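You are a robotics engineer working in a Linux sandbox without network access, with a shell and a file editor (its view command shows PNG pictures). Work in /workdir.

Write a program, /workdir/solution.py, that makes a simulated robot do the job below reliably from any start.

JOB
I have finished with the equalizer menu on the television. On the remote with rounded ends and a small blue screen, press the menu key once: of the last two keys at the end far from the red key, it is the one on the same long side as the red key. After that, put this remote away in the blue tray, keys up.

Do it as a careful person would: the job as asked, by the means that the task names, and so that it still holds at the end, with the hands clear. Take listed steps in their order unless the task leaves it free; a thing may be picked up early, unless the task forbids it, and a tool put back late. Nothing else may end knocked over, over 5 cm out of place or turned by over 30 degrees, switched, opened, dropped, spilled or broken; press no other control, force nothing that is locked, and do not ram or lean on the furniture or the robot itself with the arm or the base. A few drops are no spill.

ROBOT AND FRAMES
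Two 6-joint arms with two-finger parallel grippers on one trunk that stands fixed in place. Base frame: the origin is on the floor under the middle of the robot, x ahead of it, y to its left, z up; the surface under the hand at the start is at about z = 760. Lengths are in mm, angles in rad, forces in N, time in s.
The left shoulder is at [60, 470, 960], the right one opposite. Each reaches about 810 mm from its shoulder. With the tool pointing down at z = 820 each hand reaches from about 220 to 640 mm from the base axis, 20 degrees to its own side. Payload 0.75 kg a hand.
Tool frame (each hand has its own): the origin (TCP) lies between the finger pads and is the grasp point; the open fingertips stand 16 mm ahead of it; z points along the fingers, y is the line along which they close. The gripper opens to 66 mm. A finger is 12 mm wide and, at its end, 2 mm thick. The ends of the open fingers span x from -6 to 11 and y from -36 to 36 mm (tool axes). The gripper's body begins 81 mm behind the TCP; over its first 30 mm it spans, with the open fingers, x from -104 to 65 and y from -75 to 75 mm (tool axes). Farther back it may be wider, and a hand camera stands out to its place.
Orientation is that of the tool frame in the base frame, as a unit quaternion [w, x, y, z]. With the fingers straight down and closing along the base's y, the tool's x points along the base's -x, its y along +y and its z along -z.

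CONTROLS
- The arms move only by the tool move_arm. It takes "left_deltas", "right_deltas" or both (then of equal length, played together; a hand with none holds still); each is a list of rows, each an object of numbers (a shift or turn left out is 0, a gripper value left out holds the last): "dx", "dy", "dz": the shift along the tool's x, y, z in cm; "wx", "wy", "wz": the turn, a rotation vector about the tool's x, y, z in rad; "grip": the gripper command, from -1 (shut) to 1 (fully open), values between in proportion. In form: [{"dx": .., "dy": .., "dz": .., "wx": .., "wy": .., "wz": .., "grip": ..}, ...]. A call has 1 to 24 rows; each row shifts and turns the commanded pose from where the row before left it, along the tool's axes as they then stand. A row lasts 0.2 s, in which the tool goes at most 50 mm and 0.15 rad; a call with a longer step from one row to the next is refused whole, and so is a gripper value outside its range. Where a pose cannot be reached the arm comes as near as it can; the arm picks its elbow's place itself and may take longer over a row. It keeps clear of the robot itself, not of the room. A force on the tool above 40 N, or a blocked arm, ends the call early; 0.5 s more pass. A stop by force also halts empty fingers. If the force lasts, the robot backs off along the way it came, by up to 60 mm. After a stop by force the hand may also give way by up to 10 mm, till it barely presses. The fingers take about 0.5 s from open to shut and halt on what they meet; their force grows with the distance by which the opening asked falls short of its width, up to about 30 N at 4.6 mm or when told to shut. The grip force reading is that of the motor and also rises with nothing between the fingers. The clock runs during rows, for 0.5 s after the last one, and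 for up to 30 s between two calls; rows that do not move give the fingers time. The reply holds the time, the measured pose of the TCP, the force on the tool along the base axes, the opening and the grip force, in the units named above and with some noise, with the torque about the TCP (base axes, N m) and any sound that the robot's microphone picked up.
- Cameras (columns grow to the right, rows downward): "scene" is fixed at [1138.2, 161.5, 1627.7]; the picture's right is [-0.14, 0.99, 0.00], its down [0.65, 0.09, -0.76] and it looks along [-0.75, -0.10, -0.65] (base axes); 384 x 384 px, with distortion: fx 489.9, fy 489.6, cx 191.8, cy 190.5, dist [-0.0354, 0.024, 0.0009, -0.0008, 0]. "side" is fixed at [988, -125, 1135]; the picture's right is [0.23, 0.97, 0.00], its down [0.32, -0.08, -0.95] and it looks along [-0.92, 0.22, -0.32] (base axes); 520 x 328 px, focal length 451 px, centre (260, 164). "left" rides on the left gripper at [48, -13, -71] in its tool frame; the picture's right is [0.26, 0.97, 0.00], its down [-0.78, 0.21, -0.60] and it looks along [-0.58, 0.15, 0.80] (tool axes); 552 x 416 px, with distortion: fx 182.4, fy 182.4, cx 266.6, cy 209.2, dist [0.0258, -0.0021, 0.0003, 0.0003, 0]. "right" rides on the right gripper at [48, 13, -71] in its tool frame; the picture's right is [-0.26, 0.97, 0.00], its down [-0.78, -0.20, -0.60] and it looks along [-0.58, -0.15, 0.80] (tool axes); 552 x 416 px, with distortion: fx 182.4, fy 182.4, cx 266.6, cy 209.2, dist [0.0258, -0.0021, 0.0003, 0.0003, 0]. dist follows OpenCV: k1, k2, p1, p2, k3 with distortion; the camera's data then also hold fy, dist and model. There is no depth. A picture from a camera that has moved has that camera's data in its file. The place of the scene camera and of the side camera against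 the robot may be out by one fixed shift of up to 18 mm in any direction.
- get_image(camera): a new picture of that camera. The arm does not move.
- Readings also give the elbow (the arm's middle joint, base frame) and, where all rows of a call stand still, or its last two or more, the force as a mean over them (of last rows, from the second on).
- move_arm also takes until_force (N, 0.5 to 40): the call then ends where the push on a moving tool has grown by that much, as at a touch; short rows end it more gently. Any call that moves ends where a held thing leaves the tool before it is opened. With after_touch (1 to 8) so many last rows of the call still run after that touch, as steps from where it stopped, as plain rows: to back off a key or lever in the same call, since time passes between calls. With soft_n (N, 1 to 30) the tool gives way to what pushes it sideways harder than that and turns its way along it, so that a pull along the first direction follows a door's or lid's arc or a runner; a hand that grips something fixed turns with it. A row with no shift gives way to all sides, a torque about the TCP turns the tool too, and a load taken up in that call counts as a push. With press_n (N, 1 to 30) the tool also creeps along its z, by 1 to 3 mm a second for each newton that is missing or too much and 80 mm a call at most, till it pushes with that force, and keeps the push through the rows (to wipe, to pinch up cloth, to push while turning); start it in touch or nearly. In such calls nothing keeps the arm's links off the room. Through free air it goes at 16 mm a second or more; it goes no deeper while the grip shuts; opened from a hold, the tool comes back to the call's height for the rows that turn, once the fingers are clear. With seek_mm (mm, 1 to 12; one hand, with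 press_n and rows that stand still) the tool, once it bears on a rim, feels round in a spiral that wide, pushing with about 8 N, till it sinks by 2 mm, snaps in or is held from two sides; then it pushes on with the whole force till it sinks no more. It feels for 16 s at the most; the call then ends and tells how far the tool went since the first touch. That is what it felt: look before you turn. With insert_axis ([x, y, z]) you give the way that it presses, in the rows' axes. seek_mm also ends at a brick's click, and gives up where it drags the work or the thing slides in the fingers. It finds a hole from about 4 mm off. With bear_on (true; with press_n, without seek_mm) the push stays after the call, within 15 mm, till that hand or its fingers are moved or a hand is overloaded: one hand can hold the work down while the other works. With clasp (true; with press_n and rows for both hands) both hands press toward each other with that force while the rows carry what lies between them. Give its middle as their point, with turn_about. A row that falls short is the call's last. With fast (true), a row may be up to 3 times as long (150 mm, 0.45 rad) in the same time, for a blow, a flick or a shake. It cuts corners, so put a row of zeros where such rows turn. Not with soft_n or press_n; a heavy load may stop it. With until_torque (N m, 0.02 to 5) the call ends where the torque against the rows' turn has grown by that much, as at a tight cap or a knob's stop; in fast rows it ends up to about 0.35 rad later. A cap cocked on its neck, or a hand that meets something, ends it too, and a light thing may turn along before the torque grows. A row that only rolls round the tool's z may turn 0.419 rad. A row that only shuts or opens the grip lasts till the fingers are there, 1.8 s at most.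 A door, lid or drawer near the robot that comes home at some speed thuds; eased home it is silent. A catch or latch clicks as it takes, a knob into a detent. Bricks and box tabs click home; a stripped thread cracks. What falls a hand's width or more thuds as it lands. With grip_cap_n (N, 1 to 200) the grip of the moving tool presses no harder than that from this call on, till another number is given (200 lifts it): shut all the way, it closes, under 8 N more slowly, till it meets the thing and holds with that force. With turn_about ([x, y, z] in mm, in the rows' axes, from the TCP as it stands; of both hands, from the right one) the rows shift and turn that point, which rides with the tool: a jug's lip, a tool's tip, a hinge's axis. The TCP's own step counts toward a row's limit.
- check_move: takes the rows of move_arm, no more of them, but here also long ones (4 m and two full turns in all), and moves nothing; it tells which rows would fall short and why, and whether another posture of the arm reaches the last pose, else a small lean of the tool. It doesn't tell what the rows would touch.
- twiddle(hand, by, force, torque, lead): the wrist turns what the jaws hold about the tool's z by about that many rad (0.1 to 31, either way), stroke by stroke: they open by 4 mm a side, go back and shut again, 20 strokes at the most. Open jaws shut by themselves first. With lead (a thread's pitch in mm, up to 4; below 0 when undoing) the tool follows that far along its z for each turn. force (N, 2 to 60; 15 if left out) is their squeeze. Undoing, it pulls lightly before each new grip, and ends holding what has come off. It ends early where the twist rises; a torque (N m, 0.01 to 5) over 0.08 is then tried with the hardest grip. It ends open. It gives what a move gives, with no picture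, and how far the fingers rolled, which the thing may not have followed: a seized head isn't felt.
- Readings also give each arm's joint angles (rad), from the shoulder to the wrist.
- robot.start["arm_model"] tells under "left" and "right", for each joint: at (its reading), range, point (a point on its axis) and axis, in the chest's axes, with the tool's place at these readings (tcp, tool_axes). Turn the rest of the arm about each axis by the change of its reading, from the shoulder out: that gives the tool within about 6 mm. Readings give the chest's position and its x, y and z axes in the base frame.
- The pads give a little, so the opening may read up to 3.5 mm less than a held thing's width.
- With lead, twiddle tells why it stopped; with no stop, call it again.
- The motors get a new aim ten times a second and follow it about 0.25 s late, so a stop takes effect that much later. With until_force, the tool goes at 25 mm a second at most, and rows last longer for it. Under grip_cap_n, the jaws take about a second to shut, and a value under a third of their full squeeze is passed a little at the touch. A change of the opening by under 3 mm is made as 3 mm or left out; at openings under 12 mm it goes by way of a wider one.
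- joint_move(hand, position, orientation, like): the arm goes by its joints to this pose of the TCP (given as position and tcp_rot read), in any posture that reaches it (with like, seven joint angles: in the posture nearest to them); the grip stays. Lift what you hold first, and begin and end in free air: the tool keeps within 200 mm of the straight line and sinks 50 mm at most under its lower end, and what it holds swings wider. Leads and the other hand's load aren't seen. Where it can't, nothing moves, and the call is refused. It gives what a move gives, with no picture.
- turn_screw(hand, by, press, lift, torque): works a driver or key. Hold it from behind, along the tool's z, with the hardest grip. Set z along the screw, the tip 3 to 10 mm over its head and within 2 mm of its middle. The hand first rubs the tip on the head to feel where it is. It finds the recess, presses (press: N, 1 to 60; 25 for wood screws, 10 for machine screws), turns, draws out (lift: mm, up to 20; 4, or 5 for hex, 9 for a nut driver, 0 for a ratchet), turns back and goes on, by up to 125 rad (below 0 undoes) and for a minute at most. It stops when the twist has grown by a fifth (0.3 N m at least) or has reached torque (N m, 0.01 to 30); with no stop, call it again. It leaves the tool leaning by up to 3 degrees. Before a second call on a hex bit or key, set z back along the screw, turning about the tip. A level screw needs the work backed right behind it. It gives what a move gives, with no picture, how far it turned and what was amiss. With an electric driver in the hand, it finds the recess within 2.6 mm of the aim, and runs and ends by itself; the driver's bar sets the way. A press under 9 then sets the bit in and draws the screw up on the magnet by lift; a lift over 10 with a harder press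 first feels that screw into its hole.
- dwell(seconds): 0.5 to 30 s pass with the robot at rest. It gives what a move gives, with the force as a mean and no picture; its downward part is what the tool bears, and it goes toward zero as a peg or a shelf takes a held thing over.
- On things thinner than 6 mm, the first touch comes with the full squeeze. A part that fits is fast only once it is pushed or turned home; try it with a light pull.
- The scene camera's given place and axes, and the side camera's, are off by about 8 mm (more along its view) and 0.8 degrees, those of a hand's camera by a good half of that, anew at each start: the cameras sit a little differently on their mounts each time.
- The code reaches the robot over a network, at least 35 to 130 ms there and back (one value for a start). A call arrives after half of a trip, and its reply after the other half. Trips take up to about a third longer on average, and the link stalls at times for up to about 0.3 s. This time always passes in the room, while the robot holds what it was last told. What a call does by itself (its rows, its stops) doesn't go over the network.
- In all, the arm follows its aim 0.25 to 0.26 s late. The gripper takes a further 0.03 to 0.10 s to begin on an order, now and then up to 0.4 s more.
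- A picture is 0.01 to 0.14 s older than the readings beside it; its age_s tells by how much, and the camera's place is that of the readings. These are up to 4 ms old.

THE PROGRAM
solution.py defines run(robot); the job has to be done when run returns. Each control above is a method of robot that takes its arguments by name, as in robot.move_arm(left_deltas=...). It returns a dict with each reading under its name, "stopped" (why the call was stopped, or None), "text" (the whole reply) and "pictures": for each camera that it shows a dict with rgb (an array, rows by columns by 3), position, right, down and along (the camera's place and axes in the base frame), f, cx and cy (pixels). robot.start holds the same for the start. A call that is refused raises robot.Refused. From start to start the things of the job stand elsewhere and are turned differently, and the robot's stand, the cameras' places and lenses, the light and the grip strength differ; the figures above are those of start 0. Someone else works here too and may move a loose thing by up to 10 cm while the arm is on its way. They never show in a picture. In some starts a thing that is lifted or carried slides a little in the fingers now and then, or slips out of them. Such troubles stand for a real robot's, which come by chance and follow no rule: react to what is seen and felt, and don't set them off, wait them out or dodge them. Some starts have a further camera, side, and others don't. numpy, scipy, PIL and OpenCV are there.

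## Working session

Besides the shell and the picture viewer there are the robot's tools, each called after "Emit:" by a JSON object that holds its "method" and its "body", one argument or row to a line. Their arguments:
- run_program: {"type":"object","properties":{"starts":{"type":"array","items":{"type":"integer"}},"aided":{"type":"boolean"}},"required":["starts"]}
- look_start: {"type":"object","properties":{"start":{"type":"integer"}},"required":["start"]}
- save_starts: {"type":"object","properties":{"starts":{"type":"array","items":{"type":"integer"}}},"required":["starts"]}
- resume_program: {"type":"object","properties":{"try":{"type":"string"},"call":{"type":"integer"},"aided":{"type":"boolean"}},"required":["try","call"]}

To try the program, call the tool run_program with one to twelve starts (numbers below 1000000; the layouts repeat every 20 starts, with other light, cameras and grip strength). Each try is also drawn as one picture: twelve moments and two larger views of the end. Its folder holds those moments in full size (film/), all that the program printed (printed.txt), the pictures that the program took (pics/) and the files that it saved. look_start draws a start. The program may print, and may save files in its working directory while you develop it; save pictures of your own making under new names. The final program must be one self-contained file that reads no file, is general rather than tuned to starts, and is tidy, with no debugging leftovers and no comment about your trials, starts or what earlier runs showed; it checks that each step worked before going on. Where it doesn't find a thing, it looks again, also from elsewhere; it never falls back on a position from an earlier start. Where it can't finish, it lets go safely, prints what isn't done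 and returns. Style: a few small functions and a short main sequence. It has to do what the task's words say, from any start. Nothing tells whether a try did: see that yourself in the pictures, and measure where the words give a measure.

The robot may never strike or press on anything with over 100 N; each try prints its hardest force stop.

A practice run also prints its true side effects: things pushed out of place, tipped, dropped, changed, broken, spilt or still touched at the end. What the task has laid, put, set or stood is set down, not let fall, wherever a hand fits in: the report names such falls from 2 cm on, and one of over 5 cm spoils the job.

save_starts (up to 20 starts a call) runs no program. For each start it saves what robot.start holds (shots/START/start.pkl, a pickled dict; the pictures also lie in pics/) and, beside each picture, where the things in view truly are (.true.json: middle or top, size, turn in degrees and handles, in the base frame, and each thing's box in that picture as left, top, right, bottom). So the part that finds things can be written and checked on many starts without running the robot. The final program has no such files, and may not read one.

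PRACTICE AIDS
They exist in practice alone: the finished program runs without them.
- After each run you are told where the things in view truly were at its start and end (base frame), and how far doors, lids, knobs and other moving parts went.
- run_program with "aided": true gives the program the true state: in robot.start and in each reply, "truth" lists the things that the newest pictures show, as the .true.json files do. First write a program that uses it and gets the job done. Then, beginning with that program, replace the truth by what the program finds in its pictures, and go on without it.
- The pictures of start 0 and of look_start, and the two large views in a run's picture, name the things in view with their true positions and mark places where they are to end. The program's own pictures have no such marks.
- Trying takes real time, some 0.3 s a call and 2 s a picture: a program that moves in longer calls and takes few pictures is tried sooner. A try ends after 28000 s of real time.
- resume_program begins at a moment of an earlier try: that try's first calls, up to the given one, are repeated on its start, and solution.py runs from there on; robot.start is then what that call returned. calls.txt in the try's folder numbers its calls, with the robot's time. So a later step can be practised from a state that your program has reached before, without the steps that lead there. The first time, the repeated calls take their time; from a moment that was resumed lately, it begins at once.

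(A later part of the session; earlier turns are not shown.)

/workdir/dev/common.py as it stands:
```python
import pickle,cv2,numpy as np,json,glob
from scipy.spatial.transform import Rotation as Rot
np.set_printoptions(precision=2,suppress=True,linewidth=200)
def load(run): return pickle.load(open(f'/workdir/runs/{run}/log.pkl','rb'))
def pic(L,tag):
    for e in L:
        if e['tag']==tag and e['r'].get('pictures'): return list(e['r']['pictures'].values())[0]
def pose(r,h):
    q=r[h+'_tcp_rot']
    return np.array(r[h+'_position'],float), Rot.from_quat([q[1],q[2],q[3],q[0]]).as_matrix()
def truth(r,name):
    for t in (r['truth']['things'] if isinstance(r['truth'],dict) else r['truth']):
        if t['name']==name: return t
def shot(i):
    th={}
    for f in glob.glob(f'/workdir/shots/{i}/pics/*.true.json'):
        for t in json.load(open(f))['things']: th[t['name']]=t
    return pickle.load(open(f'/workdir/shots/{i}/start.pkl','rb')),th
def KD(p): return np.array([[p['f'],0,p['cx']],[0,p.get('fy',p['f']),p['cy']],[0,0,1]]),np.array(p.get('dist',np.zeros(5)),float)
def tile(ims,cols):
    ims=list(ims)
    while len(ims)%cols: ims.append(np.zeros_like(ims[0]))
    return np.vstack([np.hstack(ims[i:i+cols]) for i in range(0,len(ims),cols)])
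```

View /workdir/dev/z.png

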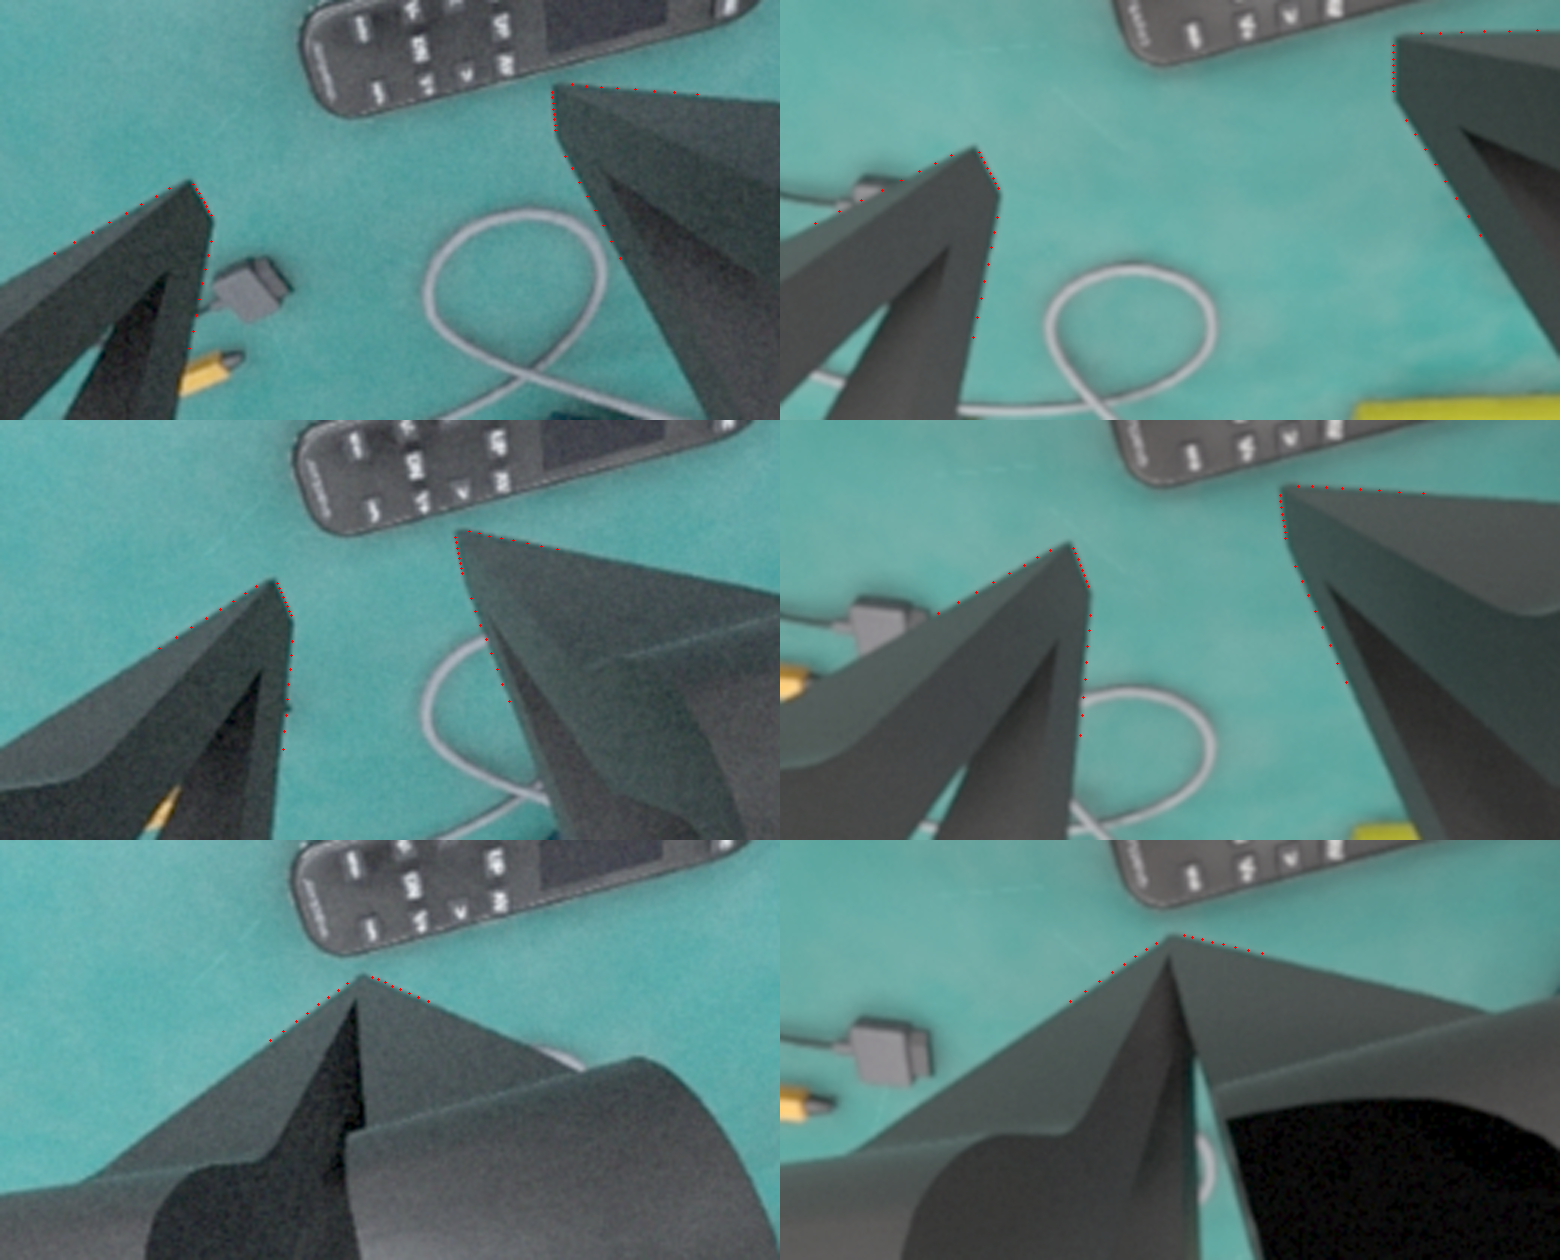

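Emit:
{"method": "save_starts", "body": {
  "starts": [20,21,22,23,24,25,26,27,28,29,30,31,32,33,34,35,36,37,38,39]
}}

```text
shots/20: start.pkl, pics/000_scene.true.json, pics/000_right.true.json, pics/000_left.true.json, pics/000_side.true.json
shots/21: start.pkl, pics/000_scene.true.json, pics/000_right.true.json, pics/000_left.true.json, pics/000_side.true.json
shots/22: start.pkl, pics/000_scene.true.json, pics/000_right.true.json, pics/000_left.true.json, pics/000_side.true.json
shots/23: start.pkl, pics/000_scene.true.json, pics/000_right.true.json, pics/000_left.true.json, pics/000_side.true.json
shots/24: start.pkl, pics/000_scene.true.json, pics/000_right.true.json, pics/000_left.true.json, pics/000_side.true.json
shots/25: start.pkl, pics/000_scene.true.json, pics/000_right.true.json, pics/000_left.true.json, pics/000_side.true.json
shots/26: start.pkl, pics/000_scene.true.json, pics/000_right.true.json, pics/000_left.true.json, pics/000_side.true.json
shots/27: start.pkl, pics/000_scene.true.json, pics/000_right.true.json, pics/000_left.true.json, pics/000_side.true.json
shots/28: start.pkl, pics/000_scene.true.json, pics/000_right.true.json, pics/000_left.true.json, pics/000_side.true.json
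shots/29: start.pkl, pics/000_scene.true.json, pics/000_right.true.json, pics/000_left.true.json, pics/000_side.true.json
shots/30: start.pkl, pics/000_scene.true.json, pics/000_right.true.json, pics/000_left.true.json, pics/000_side.true.json
shots/31: start.pkl, pics/000_scene.true.json, pics/000_right.true.json, pics/000_left.true.json, pics/000_side.true.json
shots/32: start.pkl, pics/000_scene.true.json, pics/000_right.true.json, pics/000_left.true.json, pics/000_side.true.json
shots/33: start.pkl, pics/000_scene.true.json, pics/000_right.true.json, pics/000_left.true.json, pics/000_side.true.json
shots/34: start.pkl, pics/000_scene.true.json, pics/000_right.true.json, pics/000_left.true.json, pics/000_side.true.json
shots/35: start.pkl, pics/000_scene.true.json, pics/000_right.true.json, pics/000_left.true.json, pics/000_side.true.json
shots/36: start.pkl, pics/000_scene.true.json, pics/000_right.true.json, pics/000_left.true.json, pics/000_side.true.json
shots/37: start.pkl, pics/000_scene.true.json, pics/000_right.true.json, pics/000_left.true.json, pics/000_side.true.json
shots/38: start.pkl, pics/000_scene.true.json, pics/000_right.true.json, pics/000_left.true.json, pics/000_side.true.json
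shots/39: start.pkl, pics/000_scene.true.json, pics/000_right.true.json, pics/000_left.true.json, pics/000_side.true.json
```

Emit:
{"method": "save_starts", "body": {
  "starts": [40,41,42,43,44,45,46,47,48,49,50,51,52,53,54,55,56,57,58,59]
}}

```text
shots/40: start.pkl, pics/000_scene.true.json, pics/000_right.true.json, pics/000_left.true.json, pics/000_side.true.json
shots/41: start.pkl, pics/000_scene.true.json, pics/000_right.true.json, pics/000_left.true.json, pics/000_side.true.json
shots/42: start.pkl, pics/000_scene.true.json, pics/000_right.true.json, pics/000_left.true.json, pics/000_side.true.json
shots/43: start.pkl, pics/000_scene.true.json, pics/000_right.true.json, pics/000_left.true.json, pics/000_side.true.json
shots/44: start.pkl, pics/000_scene.true.json, pics/000_right.true.json, pics/000_left.true.json, pics/000_side.true.json
shots/45: start.pkl, pics/000_scene.true.json, pics/000_right.true.json, pics/000_left.true.json, pics/000_side.true.json
shots/46: start.pkl, pics/000_scene.true.json, pics/000_right.true.json, pics/000_left.true.json, pics/000_side.true.json
shots/47: start.pkl, pics/000_scene.true.json, pics/000_right.true.json, pics/000_left.true.json, pics/000_side.true.json
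shots/48: start.pkl, pics/000_scene.true.json, pics/000_right.true.json, pics/000_left.true.json, pics/000_side.true.json
shots/49: start.pkl, pics/000_scene.true.json, pics/000_right.true.json, pics/000_left.true.json, pics/000_side.true.json
shots/50: start.pkl, pics/000_scene.true.json, pics/000_right.true.json, pics/000_left.true.json, pics/000_side.true.json
shots/51: start.pkl, pics/000_scene.true.json, pics/000_right.true.json, pics/000_left.true.json, pics/000_side.true.json
shots/52: start.pkl, pics/000_scene.true.json, pics/000_right.true.json, pics/000_left.true.json, pics/000_side.true.json
shots/53: start.pkl, pics/000_scene.true.json, pics/000_right.true.json, pics/000_left.true.json, pics/000_side.true.json
shots/54: start.pkl, pics/000_scene.true.json, pics/000_right.true.json, pics/000_left.true.json, pics/000_side.true.json
shots/55: start.pkl, pics/000_scene.true.json, pics/000_right.true.json, pics/000_left.true.json, pics/000_side.true.json
shots/56: start.pkl, pics/000_scene.true.json, pics/000_right.true.json, pics/000_left.true.json, pics/000_side.true.json
shots/57: start.pkl, pics/000_scene.true.json, pics/000_right.true.json, pics/000_left.true.json, pics/000_side.true.json
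shots/58: start.pkl, pics/000_scene.true.json, pics/000_right.true.json, pics/000_left.true.json, pics/000_side.true.json
shots/59: start.pkl, pics/000_scene.true.json, pics/000_right.true.json, pics/000_left.true.json, pics/000_side.true.json
```

```bash
cd /workdir/dev && cat > t6.py <<'E'
from common import *
def smp(p,P):
    C=(np.array(P,float)-p['position'])@np.array([p['right'],p['down'],p['along']]).T
    u=cv2.projectPoints(C,np.zeros(3),np.zeros(3),*KD(p))[0][:,0].round().astype(int)
    im=cv2.blur(p['rgb'],(3,3));ok=(u[:,0]>=0)&(u[:,0]<im.shape[1])&(u[:,1]>=0)&(u[:,1]<im.shape[0])
    return im[u[ok,1],u[ok,0]].astype(float)
out={}
ims=[]
for i in range(60):
    s,th=shot(i);t=np.array(th['blue parts tray']['top']);r=np.array(th['universal remote']['centre'])
    if i>=20:
        s0,t0=shot(i%20)
        if i<26 or i in(46,57): print(i,r,th['universal remote']['yaw'],t,'|',t0['universal remote']['centre'],'side' in s['pictures'],s['pictures']['scene']['position'],s0['pictures']['scene']['position'])
    for cam in ('scene','left','right'):
        p=s['pictures'][cam]
        hsv=cv2.cvtColor(p['rgb'],cv2.COLOR_RGB2HSV_FULL).reshape(-1,3).astype(float);h=hsv[:,0]*360/256
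        m=(h>140)&(h<195)&(hsv[:,1]>60)&(hsv[:,2]>50)
        out.setdefault('table',[]).append(np.r_[np.percentile(h[m],[2,50,98]),np.percentile(hsv[m,1],[2,50,98]),np.percentile(hsv[m,2],[2,50,98])])
        if cam!='right':
            m=(h>200)&(h<245)&(hsv[:,1]>60)&(hsv[:,2]>50)
            out.setdefault('tray',[]).append(np.r_[np.percentile(h[m],[5,50,95]),np.percentile(hsv[m,1],[5,50,95]),np.percentile(hsv[m,2],[5,50,95])])
        if cam!='scene':
            q=hsv.reshape(416,552,3)[230:330,np.r_[120:180,370:440]].reshape(-1,3)
            out.setdefault('finger',[]).append(np.median(q,0))
for k,v in out.items(): print(k,'\n',np.percentile(v,[0,5,50,95,100],axis=0).round())
print(sum('side' in shot(i)[0]['pictures'] for i in range(60)))
E
python3 t6.py
```

```text
20 [418. -67. 769.] -13.0 [380. 180. 764.] | [418.0, -67.0, 769.0] True [ 761.8  277.3 1475.8] [1138.2  161.5 1627.7]
21 [339. -55. 769.] 14.0 [380. 180. 764.] | [339.0, -55.0, 769.0] True [1056.   244.5 1625.7] [-120.5  438.1 1405. ]
22 [383. -64. 769.] -36.0 [430. 180. 764.] | [383.0, -64.0, 769.0] True [ 854.7  262.1 1377.5] [ 577.3 -388.9 1440.4]
23 [413. -72. 769.] 39.0 [480. 180. 764.] | [413.0, -72.0, 769.0] True [ 933.5  214.  1355.2] [1129.2  356.9 1626. ]
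24 [ 349. -135.  769.] -3.0 [380. 180. 764.] | [349.0, -135.0, 769.0] True [ -34.7 -412.5 1446.7] [-152.3 -456.9 1299.6]
25 [ 386. -101.  769.] 16.0 [430. 130. 764.] | [386.0, -101.0, 769.0] True [ 932.5    9.2 1302.7] [ 798.1  193.2 1428.6]
46 [291.  83. 769.] 40.0 [380. 380. 764.] | [291.0, 83.0, 769.0] True [ 804.5 -494.  1615. ] [1094.5 -253.8 1519.3]
57 [390.  59. 769.] 4.0 [380. 480. 764.] | [390.0, 59.0, 769.0] True [ 945.3  310.5 1433.9] [ 712.3 -283.2 1408.2]
table 
 [[156. 165. 169.  65. 120. 148.  52.  65.  79.]
 [166. 170. 173.  78. 131. 155.  64. 109. 130.]
 [173. 176. 180.  93. 143. 179.  72. 133. 153.]
 [179. 181. 188. 106. 152. 188.  84. 163. 214.]
 [181. 184. 190. 119. 159. 202. 104. 180. 255.]]
tray 
 [[204. 212. 214.  67.  95. 147.  56.  83. 100.]
 [204. 214. 217.  80.  98. 152.  62. 113. 154.]
 [207. 215. 218.  96. 117. 164.  76. 142. 183.]
 [212. 218. 222. 124. 142. 174.  99. 175. 221.]
 [214. 221. 226. 134. 152. 181. 110. 188. 254.]]
finger 
 [[ 21.  11.  25.]
 [ 43.  16.  29.]
 [128.  26.  37.]
 [149.  44.  62.]
 [158.  51.  80.]]
60
```

```bash
cd /workdir/dev && cat > p1_vision.py <<'E'
"""Press the menu key of the remote once, then lay the remote in the blue tray.

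Lengths are in mm. The hand cameras are first set right against the fingertips that they see.
The remote is then measured by its key labels and the tray by its outline, so that every
approach is steered by where the thing lies relative to the fingers.
"""
import itertools

import cv2
import numpy as np
from scipy.ndimage import map_coordinates
from scipy.optimize import least_squares
from scipy.spatial.transform import Rotation

TABLE_Z = 760.0
UP = np.array([0.0, 0.0, 1.0])

# The remote's frame: origin in the middle at the height of the key tops, y toward the red key.
REMOTE_HALF, REMOTE_CORNER, REMOTE_HEIGHT = np.array([25.0, 92.0]), 20.0, 20.0
KEYS = np.array([(x, y, 0.0) for y, row in [(-64, (-13, 13)), (-44, (-15, 0, 15)), (-28, (-15, 15)),
                                            (-12, (-15, 0, 15)), (72, (-13, 13))] for x in row])
MENU_KEY, RED_KEY = KEYS[0], KEYS[-2]
SCREEN_MIDDLE, SCREEN_HALF = np.array([0.0, 27.5, -2.0]), np.array([14.0, 20.0])

# The tray's frame: origin in the middle of its underside, y along its length.
TRAY_HALF, TRAY_CORNER, TRAY_HEIGHT, TRAY_FLOOR = np.array([85.0, 120.0]), 14.0, 50.0, 4.0

# The middle of the fingertips in the tool frame, and half of their width.
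TIP, TIP_HALF = np.array([4.5, 0.0, 16.0]), 5.2


# ---------------------------------------------------------------- geometry

class Pose:
    """A place p and an orientation R."""

    def __init__(self, p, R):
        self.p, self.R = np.array(p, float), np.array(R, float)

    def __call__(self, points):
        return np.asarray(points, float) @ self.R.T + self.p

    def __matmul__(self, other):
        return Pose(self(other.p), self.R @ other.R)

    def inverse(self):
        return Pose(-self.R.T @ self.p, self.R.T)

    def shifted(self, by):
        return Pose(self.p + by, self.R)

    def nudged(self, by):
        """Shifted by by[:3] and turned by by[3:], both in its own axes."""
        return self @ Pose(by[:3], turn(by[3:]))

    @property
    def yaw(self):
        return np.arctan2(-self.R[0, 1], self.R[1, 1])

    @property
    def tilt(self):
        return np.arccos(np.clip(self.R[2, 2], -1, 1))


def turn(vector):
    return Rotation.from_rotvec(vector).as_matrix()


def turn_vector(R):
    return Rotation.from_matrix(R).as_rotvec()


def level(x, y, z, yaw):
    return Pose([x, y, z], turn(yaw * UP))


def grid(xs, ys, z=0.0):
    x, y = np.meshgrid(xs, ys, indexing="ij")
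    return np.stack([x, y, np.full(x.shape, float(z))], -1)


def span(half, step):
    return np.arange(-half, half + step / 2, step)


def outline_distance(points, half, corner):
    """Distance from a rounded rectangle in the xy plane, below zero inside."""
    beyond = np.abs(points[..., :2]) - (half - corner)
    return np.linalg.norm(np.maximum(beyond, 0), axis=-1) + np.minimum(beyond.max(-1), 0) - corner


# ---------------------------------------------------------------- pictures

class View:
    """A picture with its camera and its masks of table and of blue."""

    def __init__(self, picture, offset=0.0):
        self.rgb = np.asarray(picture["rgb"])
        self.origin = np.array(picture["position"], float) + offset
        self.axes = np.array([picture[name] for name in ("right", "down", "along")], float)
        self.focal = np.array([picture["f"], picture.get("fy", picture["f"])], float)
        self.centre = np.array([picture["cx"], picture["cy"]], float)
        self.dist = np.array(picture.get("dist", np.zeros(5)), float)
        smooth = cv2.GaussianBlur(self.rgb.astype(np.float32) / 255, (0, 0), 0.8)
        hue, saturation, value = cv2.split(cv2.cvtColor(smooth, cv2.COLOR_RGB2HSV))
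        coloured = (saturation > 0.22) & (saturation * value > 0.085)
        self.table = (coloured & (hue > 145) & (hue < 197)).astype(np.float32)
        self.blue = (coloured & (hue >= 197) & (hue < 270)).astype(np.float32)

    def project(self, points):
        local = (points - self.origin) @ self.axes.T
        flat = local[..., :2] / np.maximum(local[..., 2:], 1.0)
        r2 = np.minimum((flat ** 2).sum(-1, keepdims=True), 6.0)
        k1, k2, p1, p2, k3 = self.dist
        tangent = np.array([p2, p1])
        bent = flat * (1 + r2 * (k1 + r2 * (k2 + r2 * k3)) + 2 * (flat @ tangent)[..., None]) + r2 * tangent
        return np.where(local[..., 2:] > 1.0, bent * self.focal + self.centre, -1e4)

    def sample(self, image, points, outside=0.0):
        """The image's values where these points of the room show."""
        pixels = np.moveaxis(self.project(points), -1, 0)[::-1]
        return map_coordinates(image, pixels, order=1, cval=outside, output=np.float32)

    def shows(self, points, margin=1):
        pixels = self.project(points)
        return np.all((pixels >= margin) & (pixels < np.array(self.table.shape[::-1]) - 1 - margin), -1)


def finger_edges(opening):
    """Points on the three edges that outline each fingertip, and the way each edge runs."""
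    near, far = TIP + [TIP_HALF, opening / 2, 0], TIP + [-TIP_HALF, opening / 2, 0]
    edges = [(near + [0, 0.3, 0], near + [6.2, 13.0, -30]), (far, near), (far + [-9.4, 2.3, -30], far)]
    steps = np.linspace(0.12, 0.88, 8)[:, None]
    points = np.vstack([a + steps * (b - a) for a, b in edges])
    runs = np.vstack([np.tile(b - a, (len(steps), 1)) for a, b in edges])
    return np.vstack([points, points * [1, -1, 1]]), np.vstack([runs, runs * [-1, 1, -1]])


def camera_offset(view, tool, opening):
    """How far the hand camera sits from its given place (tool axes), and how well that is seen."""
    points, runs = finger_edges(opening)
    ahead = view.project(tool(points + 0.01 * runs)) - view.project(tool(points))
    outward = ahead[:, ::-1] * [1, -1] / np.linalg.norm(ahead, axis=1, keepdims=True)
    bright = np.log(cv2.GaussianBlur(view.rgb[..., 1].astype(np.float32), (0, 0), 0.8) + 30)
    best = np.zeros(3)
    for half, step, reach in [(16, 1.0, 2.0), (2, 0.4, 1.0), (0.6, 0.15, 1.0)]:
        offsets = best + np.array(list(itertools.product(span(half, step), repeat=3)))
        pixels = view.project(tool(points - offsets[:, None]))
        outer, inner = (map_coordinates(bright, (pixels + side * outward).transpose(2, 0, 1)[::-1], order=1)
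                        for side in (reach, -reach))
        contrast = np.clip(outer - inner, -0.2, 0.8)
        index = contrast.mean(1).argmax()
        best = offsets[index]
    return best, np.mean(contrast[index] > 0.15)


def remote_candidates(view, count=4):
    """Level poses of the things on the table that have the remote's outline, best first."""
    step = 4.0
    points = grid(np.arange(60, 800, step), np.arange(-800, 800, step), TABLE_Z + REMOTE_HEIGHT - 6)
    table = view.sample(view.table, points, 0.5)
    patch = grid(span(112, step), span(112, step))
    yaws, scores = np.radians(np.arange(0, 180, 5)), []
    for yaw in yaws:
        distance = outline_distance(patch @ turn(yaw * UP), REMOTE_HALF, REMOTE_CORNER)
        inside, around = distance < -3, (distance > 6) & (distance < 20)
        scores.append(cv2.filter2D(table, -1, around / around.sum() - inside / inside.sum()))
    score, which = np.max(scores, 0), np.argmax(scores, 0)
    found = []
    while len(found) < count and score.max() > 0.35:
        at = np.unravel_index(score.argmax(), score.shape)
        found.append(level(*points[at][:2], TABLE_Z + REMOTE_HEIGHT, yaws[which[at]]))
        score[np.linalg.norm(points - points[at], axis=-1) < 45] = 0
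    return found


def label_map(view, pose, step):
    """The remote's face seen from above, with only the small white marks left."""
    points = grid(span(48, step), span(120, step))
    white = view.sample(view.rgb[..., 1].astype(np.float32), pose(points))
    size = int(6 / step) | 1
    white = cv2.GaussianBlur(white, (0, 0), 0.5 / step)
    marks = cv2.morphologyEx(white, cv2.MORPH_TOPHAT, np.ones((size, size), np.uint8))
    return points, marks


def match_key_pattern(view, guess, reach):
    """The pose near the guess at which the pattern of keys lies best on the white marks."""
    points, marks = label_map(view, guess, 1.0)
    spots = cv2.GaussianBlur(marks, (0, 0), 1.6) - cv2.GaussianBlur(marks, (0, 0), 5.0)
    spots = np.tanh(spots / 20)
    shifts = grid(span(reach, 1.0), span(reach, 1.0)).reshape(-1, 1, 3)
    best = (-np.inf, guess)
    for yaw, scale in itertools.product(np.radians(span(reach / 2, 1.5)), 1 + span(0.15, 0.03)):
        keys = scale * KEYS @ turn(yaw * UP).T + shifts
        at = np.clip(np.rint(keys[..., :2] - points[0, 0, :2]).astype(int), 0, np.array(spots.shape) - 1)
        scores = spots[at[..., 0], at[..., 1]].sum(1)
        if scores.max() > best[0]:
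            pose = guess.nudged(np.r_[shifts[scores.argmax(), 0], yaw * UP])
            best = (scores.max(), Pose(view.origin + (pose.p - view.origin) / scale, pose.R))
    return best[1]


def label_middles(view, pose):
    """The keys whose labels show near where the pose puts them, and the labels' pixels."""
    points, marks = label_map(view, pose, 0.5)
    keys, pixels = [], []
    for key in KEYS:
        if not view.shows(pose(key + grid([-5, 5], [-3, 3]))).all():
            continue
        near = np.abs(points - key).max(-1) < 10
        spots, mark, middle = points[near], marks[near], key
        for _ in range(4):
            window = np.all(np.abs(spots - middle) < [5.2, 3.2, 1], -1)
            peak = mark[window].max(initial=1.0)
            weight = np.maximum(mark - 0.35 * peak, 0) * window + 1e-9
            middle = weight @ spots / weight.sum()
        if peak > 25:
            keys.append(key)
            pixels.append(view.project(pose(middle)))
    return np.array(keys), np.array(pixels)


def fit_remote(view, guess, reach=9):
    """The remote's pose from its key labels and how many of them agree, or (None, 0)."""
    pose = match_key_pattern(view, guess, reach)
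    for _ in range(3):
        keys, pixels = label_middles(view, pose)
        if len(keys) < 5:
            return None, 0

        def misfit(change):
            moved = pose.nudged(change)
            lean = (guess.R.T @ moved.R[:, 2])[:2]
            return np.r_[(view.project(moved(keys)) - pixels).ravel(), lean * 8]

        result = least_squares(misfit, np.zeros(6), loss="soft_l1", f_scale=0.4, x_scale=[1, 1, 1, .01, .01, .01])
        pose = pose.nudged(result.x)
    pixel = np.linalg.norm(pose(keys) - view.origin, axis=1) / view.focal[0]
    agree = int(np.sum(np.linalg.norm(result.fun[:-2].reshape(-1, 2), axis=1) * pixel < 1.1))
    face = pose(grid(span(14, 7), span(80, 4), -2))
    on_table = np.mean(view.sample(view.table * (view.rgb[..., 1] > 70), face) > 0.5)
    sound = agree >= 5 and on_table < 0.04 and pose.R[:, 2] @ guess.R[:, 2] > np.cos(0.3)
    return (pose, agree) if sound else (None, 0)


def search_remote(view):
    """The remote's pose in a hand camera's picture, wherever it lies, or None."""
    half_turn = np.r_[0, 0, 0, np.pi * UP]
    for guess in remote_candidates(view):
        pose, agree = max((fit_remote(view, each, 18) for each in (guess, guess.nudged(half_turn))),
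                          key=lambda fit: fit[1])
        if agree >= 9:
            return pose
    return None


def screen_is_lit(view, remote):
    points = remote(SCREEN_MIDDLE + grid(span(SCREEN_HALF[0], 2), span(SCREEN_HALF[1], 2)))
    return np.mean(view.sample(view.blue, points)) > 0.25
E
cat > t7.py <<'E'
from common import *
from p1_vision import *
import time,sys
for s in [0,2,4,6,13,17,18,19]:
    L=load(f'003_start{s}');last={};off={}
    rem=truth(L[0]['r'],'universal remote');T=level(*rem['centre'][:2],780,np.radians(rem['yaw']))
    print('start',s)
    for e in L:
        r=e['r']
        for h in ('left','right'):
            if h+'_position' in r: last[h]=(Pose(*pose(r,h)),r[h+'_opening'])
        for h,p in r.get('pictures',{}).items():
            if h not in last: continue
            tool,op=last[h];txt=''
            if e['tag'] in('start','open920'):
                o,q=camera_offset(View(p),tool,op);off[h]=o;txt=f'{o} {q:.2f}'
            if h!=L[-1]['hand'] or e['tag'] in('half920','narrow920','shut870','grasp850'): continue
            v=View(p,tool.R@off[h]);t0=time.time()
            P=search_remote(v);how='search'
            if P is None and e['tag']!='start': P,n=fit_remote(v,prev);how='track'
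            if P is not None:
                prev=P;n=fit_remote(v,P)[1]
                print(f"  {e['tag']:9s}{h[0]} {how} n={n} key err",P(MENU_KEY)-T(MENU_KEY),'rot',np.degrees(turn_vector(P.R@T.R.T)),int(screen_is_lit(v,P)),f'{time.time()-t0:.1f}s',txt)
            else: print('  ',e['tag'],h,'NONE',txt)
E
python3 t7.py
```

```text
start 0
  start    r search n=11 key err [  4.65 -20.6   -6.22] rot [-0.93 -0.34 -0.42] 1 0.9s [ 0.85  0.4  -0.1 ] 0.77
  open920  r search n=12 key err [  1.28 -11.17  -0.84] rot [-2.45  0.31 -0.53] 0 0.8s [ 1.    0.55 -0.9 ] 0.92
  shut920  r search n=12 key err [ -0.06 -11.21   1.31] rot [-2.89 -0.64 -0.53] 0 0.8s 
  shut840  r search n=10 key err [-0.5  -7.37 -0.97] rot [-2.4  -0.1  -0.06] 0 0.9s 
  shut820  r search n=10 key err [-0.63 -6.5   0.61] rot [-2.45  0.17  0.  ] 0 0.9s 
  grasp900 r search n=12 key err [ 2.57 -8.32  3.07] rot [-1.89  0.46 -0.38] 0 0.9s 
  grasp820 r search n=11 key err [ 1.47 -5.06  1.83] rot [-2.1  -0.58 -0.4 ] 0 1.0s 
start 2
  start    r search n=10 key err [3.04 0.07 2.23] rot [ 0.83  0.94 -1.85] 1 1.5s [-3.25  6.4  -7.1 ] 0.94
  open920  r search n=12 key err [-0.62  2.21 -0.32] rot [ 0.47 -0.32 -3.29] 0 1.5s [-2.75  6.75 -7.8 ] 1.00
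  shut920  r search n=12 key err [-0.67  1.78  0.37] rot [ 0.69 -0.27 -3.06] 0 0.9s 
  shut840  r search n=10 key err [-1.13  1.41 -0.26] rot [ 0.16 -0.61 -3.23] 0 0.9s 
  shut820  r track n=8 key err [-0.97  0.94  0.41] rot [ 0.4  -0.45 -3.09] 0 1.8s 
  grasp900 r search n=12 key err [-3.61  3.84  0.23] rot [ 0.28 -0.62 -3.03] 0 0.9s 
  grasp820 r search n=12 key err [-4.58  3.54 -0.7 ] rot [ 0.32 -0.58 -3.23] 0 0.9s 
start 4
  start    r search n=12 key err [ 3.42 10.6   2.88] rot [ 1.56 -0.42 -0.35] 1 0.9s [-0.    2.   10.75] 1.00
  open920  r search n=12 key err [-0.47  6.49  1.94] rot [ 1.86 -1.11 -0.67] 0 0.8s [ 0.55  1.75 10.15] 1.00
  shut920  r search n=12 key err [-0.5   6.43  2.67] rot [ 1.72 -0.74 -0.6 ] 0 0.8s 
  shut840  r search n=12 key err [-1.62  3.77  2.02] rot [ 1.98 -1.32 -0.79] 0 0.7s 
  shut820  r search n=10 key err [-1.9   2.87  2.92] rot [ 1.82 -0.76 -0.56] 0 0.7s 
  grasp900 r search n=12 key err [-1.61  3.3   1.19] rot [ 1.49 -0.25 -0.67] 0 0.8s 
  grasp820 r search n=12 key err [-2.28  0.95  0.76] rot [ 1.69  0.06 -0.7 ] 0 0.7s 
start 6
   start left NONE [3.75 2.   4.65] 0.96
  open920  l search n=12 key err [9.14 8.6  2.62] rot [ 2.63 -2.8  -1.25] 0 0.8s [2.6  2.25 4.8 ] 1.00
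  shut920  l search n=12 key err [9.28 8.59 2.51] rot [ 2.14 -2.06 -1.26] 0 0.8s 
  shut840  l search n=9 key err [5.01 4.44 1.21] rot [ 2.77 -2.22 -1.75] 0 0.8s 
  shut820  l track n=5 key err [ 4.15  6.5  -5.28] rot [ 3.82 -0.04 -1.31] 0 1.6s 
  grasp900 l search n=12 key err [7.01 4.84 0.28] rot [ 1.32 -1.14 -1.98] 0 0.8s 
  grasp820 l search n=11 key err [2.94 1.41 0.36] rot [ 1.73 -1.46 -2.42] 0 0.8s 
start 13
  start    r search n=12 key err [-10.91  -4.26  -1.62] rot [ 0.71  1.77 -3.16] 1 0.8s [ 1.75 -4.45  6.5 ] 0.98
  open920  r search n=12 key err [-4.78  0.37  1.  ] rot [ 1.86  1.64 -3.48] 0 0.8s [ 3.   -3.75  6.  ] 0.98
  shut920  r search n=12 key err [-5.12  0.08  1.7 ] rot [ 1.83  1.31 -3.54] 0 0.8s 
  shut840  r search n=11 key err [-3.22 -1.66  1.57] rot [ 1.76  1.33 -3.96] 0 0.8s 
  shut820  r search n=10 key err [-2.73 -2.07  1.71] rot [ 1.92  1.02 -4.03] 0 0.7s 
  grasp900 r search n=12 key err [-4.72 -2.38  0.44] rot [ 0.85  2.09 -3.6 ] 0 0.9s 
  grasp820 r search n=12 key err [-3.46 -3.99  0.1 ] rot [ 0.95  1.97 -4.08] 0 0.9s 
start 17
   start left NONE [-0.55 -1.55 -3.45] 0.98
  open920  l search n=12 key err [-8.02 -4.9   1.18] rot [-1.02  1.69 -2.46] 0 0.8s [-0.   -1.6  -3.75] 1.00
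  shut920  l search n=12 key err [-8.21 -5.21  1.37] rot [-1.    1.27 -2.47] 0 0.8s 
  shut840  l track n=6 key err [-4.28 -1.24 -5.34] rot [ 0.67  3.31 -1.63] 0 2.1s 
  shut820  l track n=6 key err [-3.21 -0.78 -4.93] rot [ 0.83  3.57 -1.62] 0 2.3s 
  grasp900 l search n=12 key err [-6.34 -2.84  4.27] rot [-1.45  1.13 -2.06] 0 1.0s 
  grasp820 l search n=11 key err [-4.94 -1.57  3.25] rot [-1.23  0.3  -1.64] 0 0.9s 
start 18
  start    r search n=10 key err [ 4.27 22.49 10.51] rot [ 4.69 -0.49 -3.63] 0 1.2s [ 2.85 -3.    3.75] 0.98
  open920  r search n=12 key err [-5.99 16.5   2.37] rot [ 4.6   1.27 -3.71] 0 0.8s [ 3.   -4.1   3.25] 0.98
  shut920  r search n=12 key err [-6.26 14.67  3.8 ] rot [ 4.52  0.81 -4.25] 0 0.9s 
  shut840  r search n=12 key err [-4.09  8.42  1.39] rot [ 4.62  0.81 -4.88] 0 0.9s 
  shut820  r search n=10 key err [-3.58  6.74  2.04] rot [ 4.35  0.76 -4.83] 0 0.7s 
  grasp900 r search n=12 key err [-12.23  10.68  -1.19] rot [ 3.88  2.19 -4.23] 0 0.9s 
  grasp820 r search n=12 key err [-10.97   6.48  -2.47] rot [ 4.07  1.94 -4.99] 0 0.8s 
start 19
  start    r search n=12 key err [ 0.94  0.5  -0.01] rot [ 0.68 -0.48 -0.81] 1 0.8s [-7.85 -7.    6.7 ] 1.00
  open920  r search n=12 key err [-0.11  0.23  0.78] rot [ 0.49 -0.12 -0.57] 0 0.7s [-7.55 -7.45  6.15] 0.94
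  shut920  r search n=12 key err [-0.11  0.15  0.91] rot [ 0.49 -0.1  -0.51] 0 0.9s 
  shut840  r search n=10 key err [-0.78  0.39  0.82] rot [ 0.66 -0.51 -0.6 ] 0 0.9s 
  shut820  r search n=9 key err [-0.91  0.26  1.86] rot [ 0.25 -0.46 -0.41] 0 0.9s 
  grasp900 r search n=12 key err [0.06 1.36 1.98] rot [-0.38  0.01 -0.6 ] 0 0.8s 
  grasp820 r search n=10 key err [-0.99  2.07  2.33] rot [-0.32 -0.28 -0.77] 0 0.7s 
```

```bash
cd /workdir/dev && python3 - <<'E'
s=open('p1_vision.py').read()
a=s.index('class View:');b=s.index('    def project(self')
s=s[:a]+'''def camera_pose(picture):
    return Pose(picture["position"], Rotation.from_matrix(
        np.transpose([picture[name] for name in ("right", "down", "along")])).as_matrix())


class View:
    """A picture with its camera and its masks of table, of blue and of the hand's own fingers."""

    def __init__(self, picture, camera=None):
        self.rgb = np.asarray(picture["rgb"])
        self.camera = camera or camera_pose(picture)
        self.focal = np.array([picture["f"], picture.get("fy", picture["f"])], float)
        self.centre = np.array([picture["cx"], picture["cy"]], float)
        self.dist = np.array(picture.get("dist", np.zeros(5)), float)
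        smooth = cv2.GaussianBlur(self.rgb.astype(np.float32) / 255, (0, 0), 0.8)
        hue, saturation, value = cv2.split(cv2.cvtColor(smooth, cv2.COLOR_RGB2HSV))
        coloured = (saturation > 0.22) & (saturation * value > 0.085)
        self.table = (coloured & (hue > 145) & (hue < 197)).astype(np.float32)
        self.blue = (coloured & (hue >= 197) & (hue < 270)).astype(np.float32)
        self.fingers = np.zeros(hue.shape, np.uint8)

    def mask_fingers(self, tool, opening):
        for side in (1, -1):
            corners = np.vstack([(end, end + 1.8 * (root - end)) for root, end in finger_flanks(opening)])
            outline = cv2.convexHull(self.project(tool(corners * [1, side, 1])).astype(np.int32))
            cv2.fillConvexPoly(self.fingers, outline, 1)
        self.fingers = cv2.dilate(self.fingers, np.ones((3, 3), np.uint8))
        self.table[self.fingers > 0] = 0.5

'''+s[b:]
s=s.replace("local = (points - self.origin) @ self.axes.T","local = self.camera.inverse()(points)")
a=s.index('    def shows(self');b=s.index('def camera_offset')
s=s[:a]+'''    def shows(self, points):
        return self.sample(self.fingers, points, outside=1) == 0


def finger_flanks(opening):
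    """The two long edges that outline one finger, each from 30 mm up the finger to its tip."""
    near, far = TIP + [TIP_HALF, opening / 2 + 0.3, 0], TIP + [-TIP_HALF, opening / 2, 0]
    return (near + [6.2, 12.7, -30], near), (far + [-9.4, 2.3, -30], far)


def finger_edges(opening):
    """Points on the edges that outline both fingertips, and the way each edge runs."""
    (near_root, near), (far_root, far) = finger_flanks(opening)
    edges = [(near, near_root), (far, near), (far_root, far)]
    steps = np.linspace(0.12, 0.88, 8)[:, None]
    points = np.vstack([a + steps * (b - a) for a, b in edges])
    runs = np.vstack([np.tile(b - a, (len(steps), 1)) for a, b in edges])
    return np.vstack([points, points * [1, -1, 1]]), np.vstack([runs, runs * [-1, 1, -1]])


'''+s[b:]
a=s.index('def remote_candidates');b=s.index('def label_map')
s=s[:a]+'''def match_outline(view, mask, half, corner, z, margin):
    """Level poses at height z where the mask is filled within this outline and not around it."""
    step = 4.0
    points = grid(np.arange(60, 800, step), np.arange(-800, 800, step), z)
    filled = view.sample(mask, points, outside=0.5)
    reach = step * np.ceil((np.linalg.norm(half) + 20) / step)
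    patch = grid(span(reach, step), span(reach, step))
    yaws, scores = np.radians(np.arange(-90, 90, 5)), []
    for yaw in yaws:
        distance = outline_distance(patch @ turn(yaw * UP), half, corner)
        inside, around = distance < -3, (distance > margin) & (distance < margin + 14)
        scores.append(cv2.filter2D(filled, -1, inside / inside.sum() - around / around.sum()))
    score, which = np.max(scores, 0), np.argmax(scores, 0)
    found = []
    while len(found) < 4 and score.max() > 0.35:
        at = np.unravel_index(score.argmax(), score.shape)
        found.append(level(*points[at], yaws[which[at]]))
        score[np.linalg.norm(points - points[at], axis=-1) < 45] = 0
    return found


def remote_candidates(view):
    """Level poses of the things on the table that have the remote's outline, best first."""
    found = match_outline(view, 1 - view.table, REMOTE_HALF, REMOTE_CORNER, TABLE_Z + REMOTE_HEIGHT - 6, 6)
    return [pose.shifted(6 * UP) for pose in found]


'''+s[b:]
s=s.replace("view.origin","view.camera.p")
s=s.replace("def fit_remote(view, guess, reach=9):","def fit_remote(view, guess, reach=9, firmness=40):").replace("lean * 8]","lean * firmness]").replace("each, 18)","each, 18, 8)")
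s+='''

def fit_tray(view, guess, slack):
    """The tray's pose from where its blue borders on the table, or None. It may lean by slack."""
    angles = np.radians(np.add.outer([0, 90, 180, 270], np.linspace(0, 90, 4))).ravel()
    quadrant = np.repeat([(1, 1), (-1, 1), (-1, -1), (1, -1)], 4, axis=0)
    ring = quadrant * (TRAY_HALF - TRAY_CORNER) + TRAY_CORNER * np.c_[np.cos(angles), np.sin(angles)]
    solid = np.vstack([np.c_[ring, np.full(len(ring), z)] for z in (2.0, TRAY_HEIGHT - 1)])
    border = (view.blue > 0) & (cv2.dilate(view.table, np.ones((3, 3), np.uint8)) == 1)
    pixels = np.argwhere(border)[::2, ::-1].astype(float)
    if len(pixels) < 40:
        return None
    matrix = np.array([[view.focal[0], 0, view.centre[0]], [0, view.focal[1], view.centre[1]], [0, 0, 1]])
    rays = cv2.undistortPoints(pixels[:, None], matrix, view.dist)[:, 0]
    rays = np.c_[rays, np.ones(len(rays))] @ view.camera.R.T
    rays = rays[rays[:, 2] < -0.3]
    ground = rays[:, :2] / -rays[:, 2:]

    def gaps(pose):
        """How far outside the tray's outline each border pixel lies, in mm at the rim's height."""
        relative = pose(solid) - view.camera.p
        hull = cv2.convexHull((relative[:, :2] / -relative[:, 2:]).astype(np.float32))[:, 0].astype(float)
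        outward = (np.roll(hull, -1, 0) - hull)[:, ::-1] * [1, -1]
        outward /= np.linalg.norm(outward, axis=1, keepdims=True) + 1e-12
        return (ground @ outward.T - (hull * outward).sum(1)).max(1) * (view.camera.p[2] - TABLE_Z - TRAY_HEIGHT)

    def moved(change):
        swing = turn([*change[4:], 0])
        pose = guess.nudged(np.r_[change[:3], change[3] * UP])
        return Pose(view.camera.p + swing @ (pose.p - view.camera.p), swing @ pose.R)

    ground = ground[np.abs(gaps(guess)) < 45]
    if len(ground) < 40:
        return None
    change = np.zeros(6)
    for scale in (10.0, 2.0):
        change = least_squares(lambda c: np.r_[gaps(moved(c)), np.repeat([c[2] / 6, *c[4:] / slack], 4)], change,
                               loss="cauchy", f_scale=scale, x_scale=[1, 1, 1, .01, .01, .01],
                               jac=lambda c: slopes(lambda c: np.r_[gaps(moved(c)), np.repeat([c[2] / 6, *c[4:] / slack], 4)], c)).x
    pose = moved(change)
    ground = ground[np.abs(gaps(pose)) < 4]
    depth = view.camera.p[2] - pose.p[2] - TRAY_HEIGHT
    local = pose.inverse()(view.camera.p + depth * np.c_[ground, -np.ones(len(ground))])[:, :2]
    on_side = np.abs(local) < TRAY_HALF - 25
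    return pose if on_side.sum(0).min() >= 8 else None


def slopes(function, at):
    steps = np.diag([0.2, 0.2, 0.2, 0.002, 0.002, 0.002])
    return np.transpose([(function(at + step) - function(at - step)) / (2 * step.sum()) for step in steps])


def search_tray(view, slack):
    mask = np.where(view.blue + view.table > 0.7, view.blue, 0.5)
    for guess in match_outline(view, mask, TRAY_HALF, TRAY_CORNER, TABLE_Z + 0.7 * TRAY_HEIGHT, 10)[:1]:
        return fit_tray(view, level(*guess.p[:2], TABLE_Z, guess.yaw), slack)
    return None
'''
open('p1_vision.py','w').write(s)
E
cat > t8.py <<'E'
from common import *
from p1_vision import *
import time
errs={}
for i in range(60):
    s,th=shot(i);t=np.array(th['blue parts tray']['top']);r=th['universal remote']
    txt=f'{i:2d}'
    for cam in ('scene','left'):
        p=s['pictures'][cam];v=View(p)
        if cam=='left':
            tool=Pose(*pose(s,cam));o,q=camera_offset(v,tool,66);v=View(p,v.camera.shifted(tool.R@o));v.mask_fingers(tool,66)
        t0=time.time();T=search_tray(v,.01 if cam=='scene' else .05)
        e=None if T is None else np.r_[T.p-[*t[:2],760],np.degrees([T.yaw,T.tilt])].round(0)
        txt+=f' {cam} {e}'
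        errs.setdefault(cam,[]).append(e)
        if cam=='scene':
            c=remote_candidates(v);d=[np.linalg.norm(k.p[:2]-r['centre'][:2]) for k in c]
            txt+=f' rem {np.round(d)} {(np.degrees(c[0].yaw)-r["yaw"]):.0f}'
            bad=d[0]>25
    if bad or i<8 or e is None or errs['scene'][-1] is None: print(txt)
for k,v in errs.items(): v=np.array([e for e in v if e is not None]);print(k,len(v),v.mean(0),v.std(0),np.abs(v).max(0))
E
time python3 t8.py
```

```text
 0 scene [ 11.  17. -10.  -0.   4.] rem [ 32.  29. 370.  74.] -2 left [ 1.  3. -1.  4.  2.]
 1 scene [  7. -17. -23.  -0.   1.] rem [ 15.  45.  52. 556.] 1 left [ 2. -5. -3. -2.  1.]
 2 scene [ -5.  10. -26.   0.   2.] rem [ 13. 748.  53. 358.] 1 left [15. 11. -3. -1.  3.]
 3 scene [-12.  13. -25.  -0.   3.] rem [ 26.  41. 174. 369.] 1 left [-36. -13. 100.  85.  37.]
 4 scene [-20. -49.  24. -73.  22.] rem [ 13. 831.  61.  35.] -2 left [-14.  19.   1.   3.   3.]
 5 scene [-9. 10. -7.  0.  3.] rem [  9.  38.  59. 104.] -1 left [ 4. 13. -4.  3.  3.]
 6 scene [-13.  26. -57.  -0.   2.] rem [ 51.  92. 410. 219.] 0 left [-1. 17. -4. -2.  3.]
 7 scene [-19. -16. -23.   0.   3.] rem [  4.  52. 134.  44.] -4 left [ 2. -7. -3.  1.  1.]
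 8 scene [ -6.  26. -11.  -1.   2.] rem [ 26.  24.  70. 471.] -2 left [-6.  5. -7.  4.  3.]
12 scene [-11. -19.  -3.  -0.   0.] rem [451.  25. 407. 495.] 18 left [-4. -8. -4. -2.  2.]
21 scene [  3.  -2. -20.  -0.   4.] rem [ 25. 437.  55. 334.] 1 left [ 8. -9. -1. -2.  1.]
24 scene [  1.  46. -20.   1.   0.] rem [ 26. 899.  72. 244.] -2 left [-17.  18.  -6.   4.   4.]
27 scene [-18.   8.   1.  76.  23.] rem [ 26.  26. 181. 248.] 2 left [ 1. -5. -5.  1.  0.]
43 scene [-26. -13.   0.  -1.   2.] rem [ 30.  52. 348. 141.] 1 left [-55. -20. 124.  87.  34.]
45 scene [ 13.  -3. -10.  -0.   1.] rem [491.  16. 532. 450.] -1 left [-1. 14. -2.  3.  4.]
47 scene [ 13. -16.  -0.   0.   1.] rem [504.  31. 547. 647.] 11 left [ 3. -7. -3.  1.  1.]
54 scene [-20.  -1. -30.   0.   1.] rem [ 26. 724. 264.  38.] -1 left [-11. -12.  -7.  -1.   5.]
scene 60 [ -7.05   2.83 -11.6   -1.17   3.48] [14.7  21.34 18.24 16.82  4.8 ] [53. 60. 74. 77. 24.]
left 60 [-1.6   2.4   2.37  4.43  4.68] [14.53 12.76 27.06 18.92  7.27] [ 61.  26. 132.  87.  37.]
real	0m52.458s
user	0m49.277s
sys	0m3.212s
```

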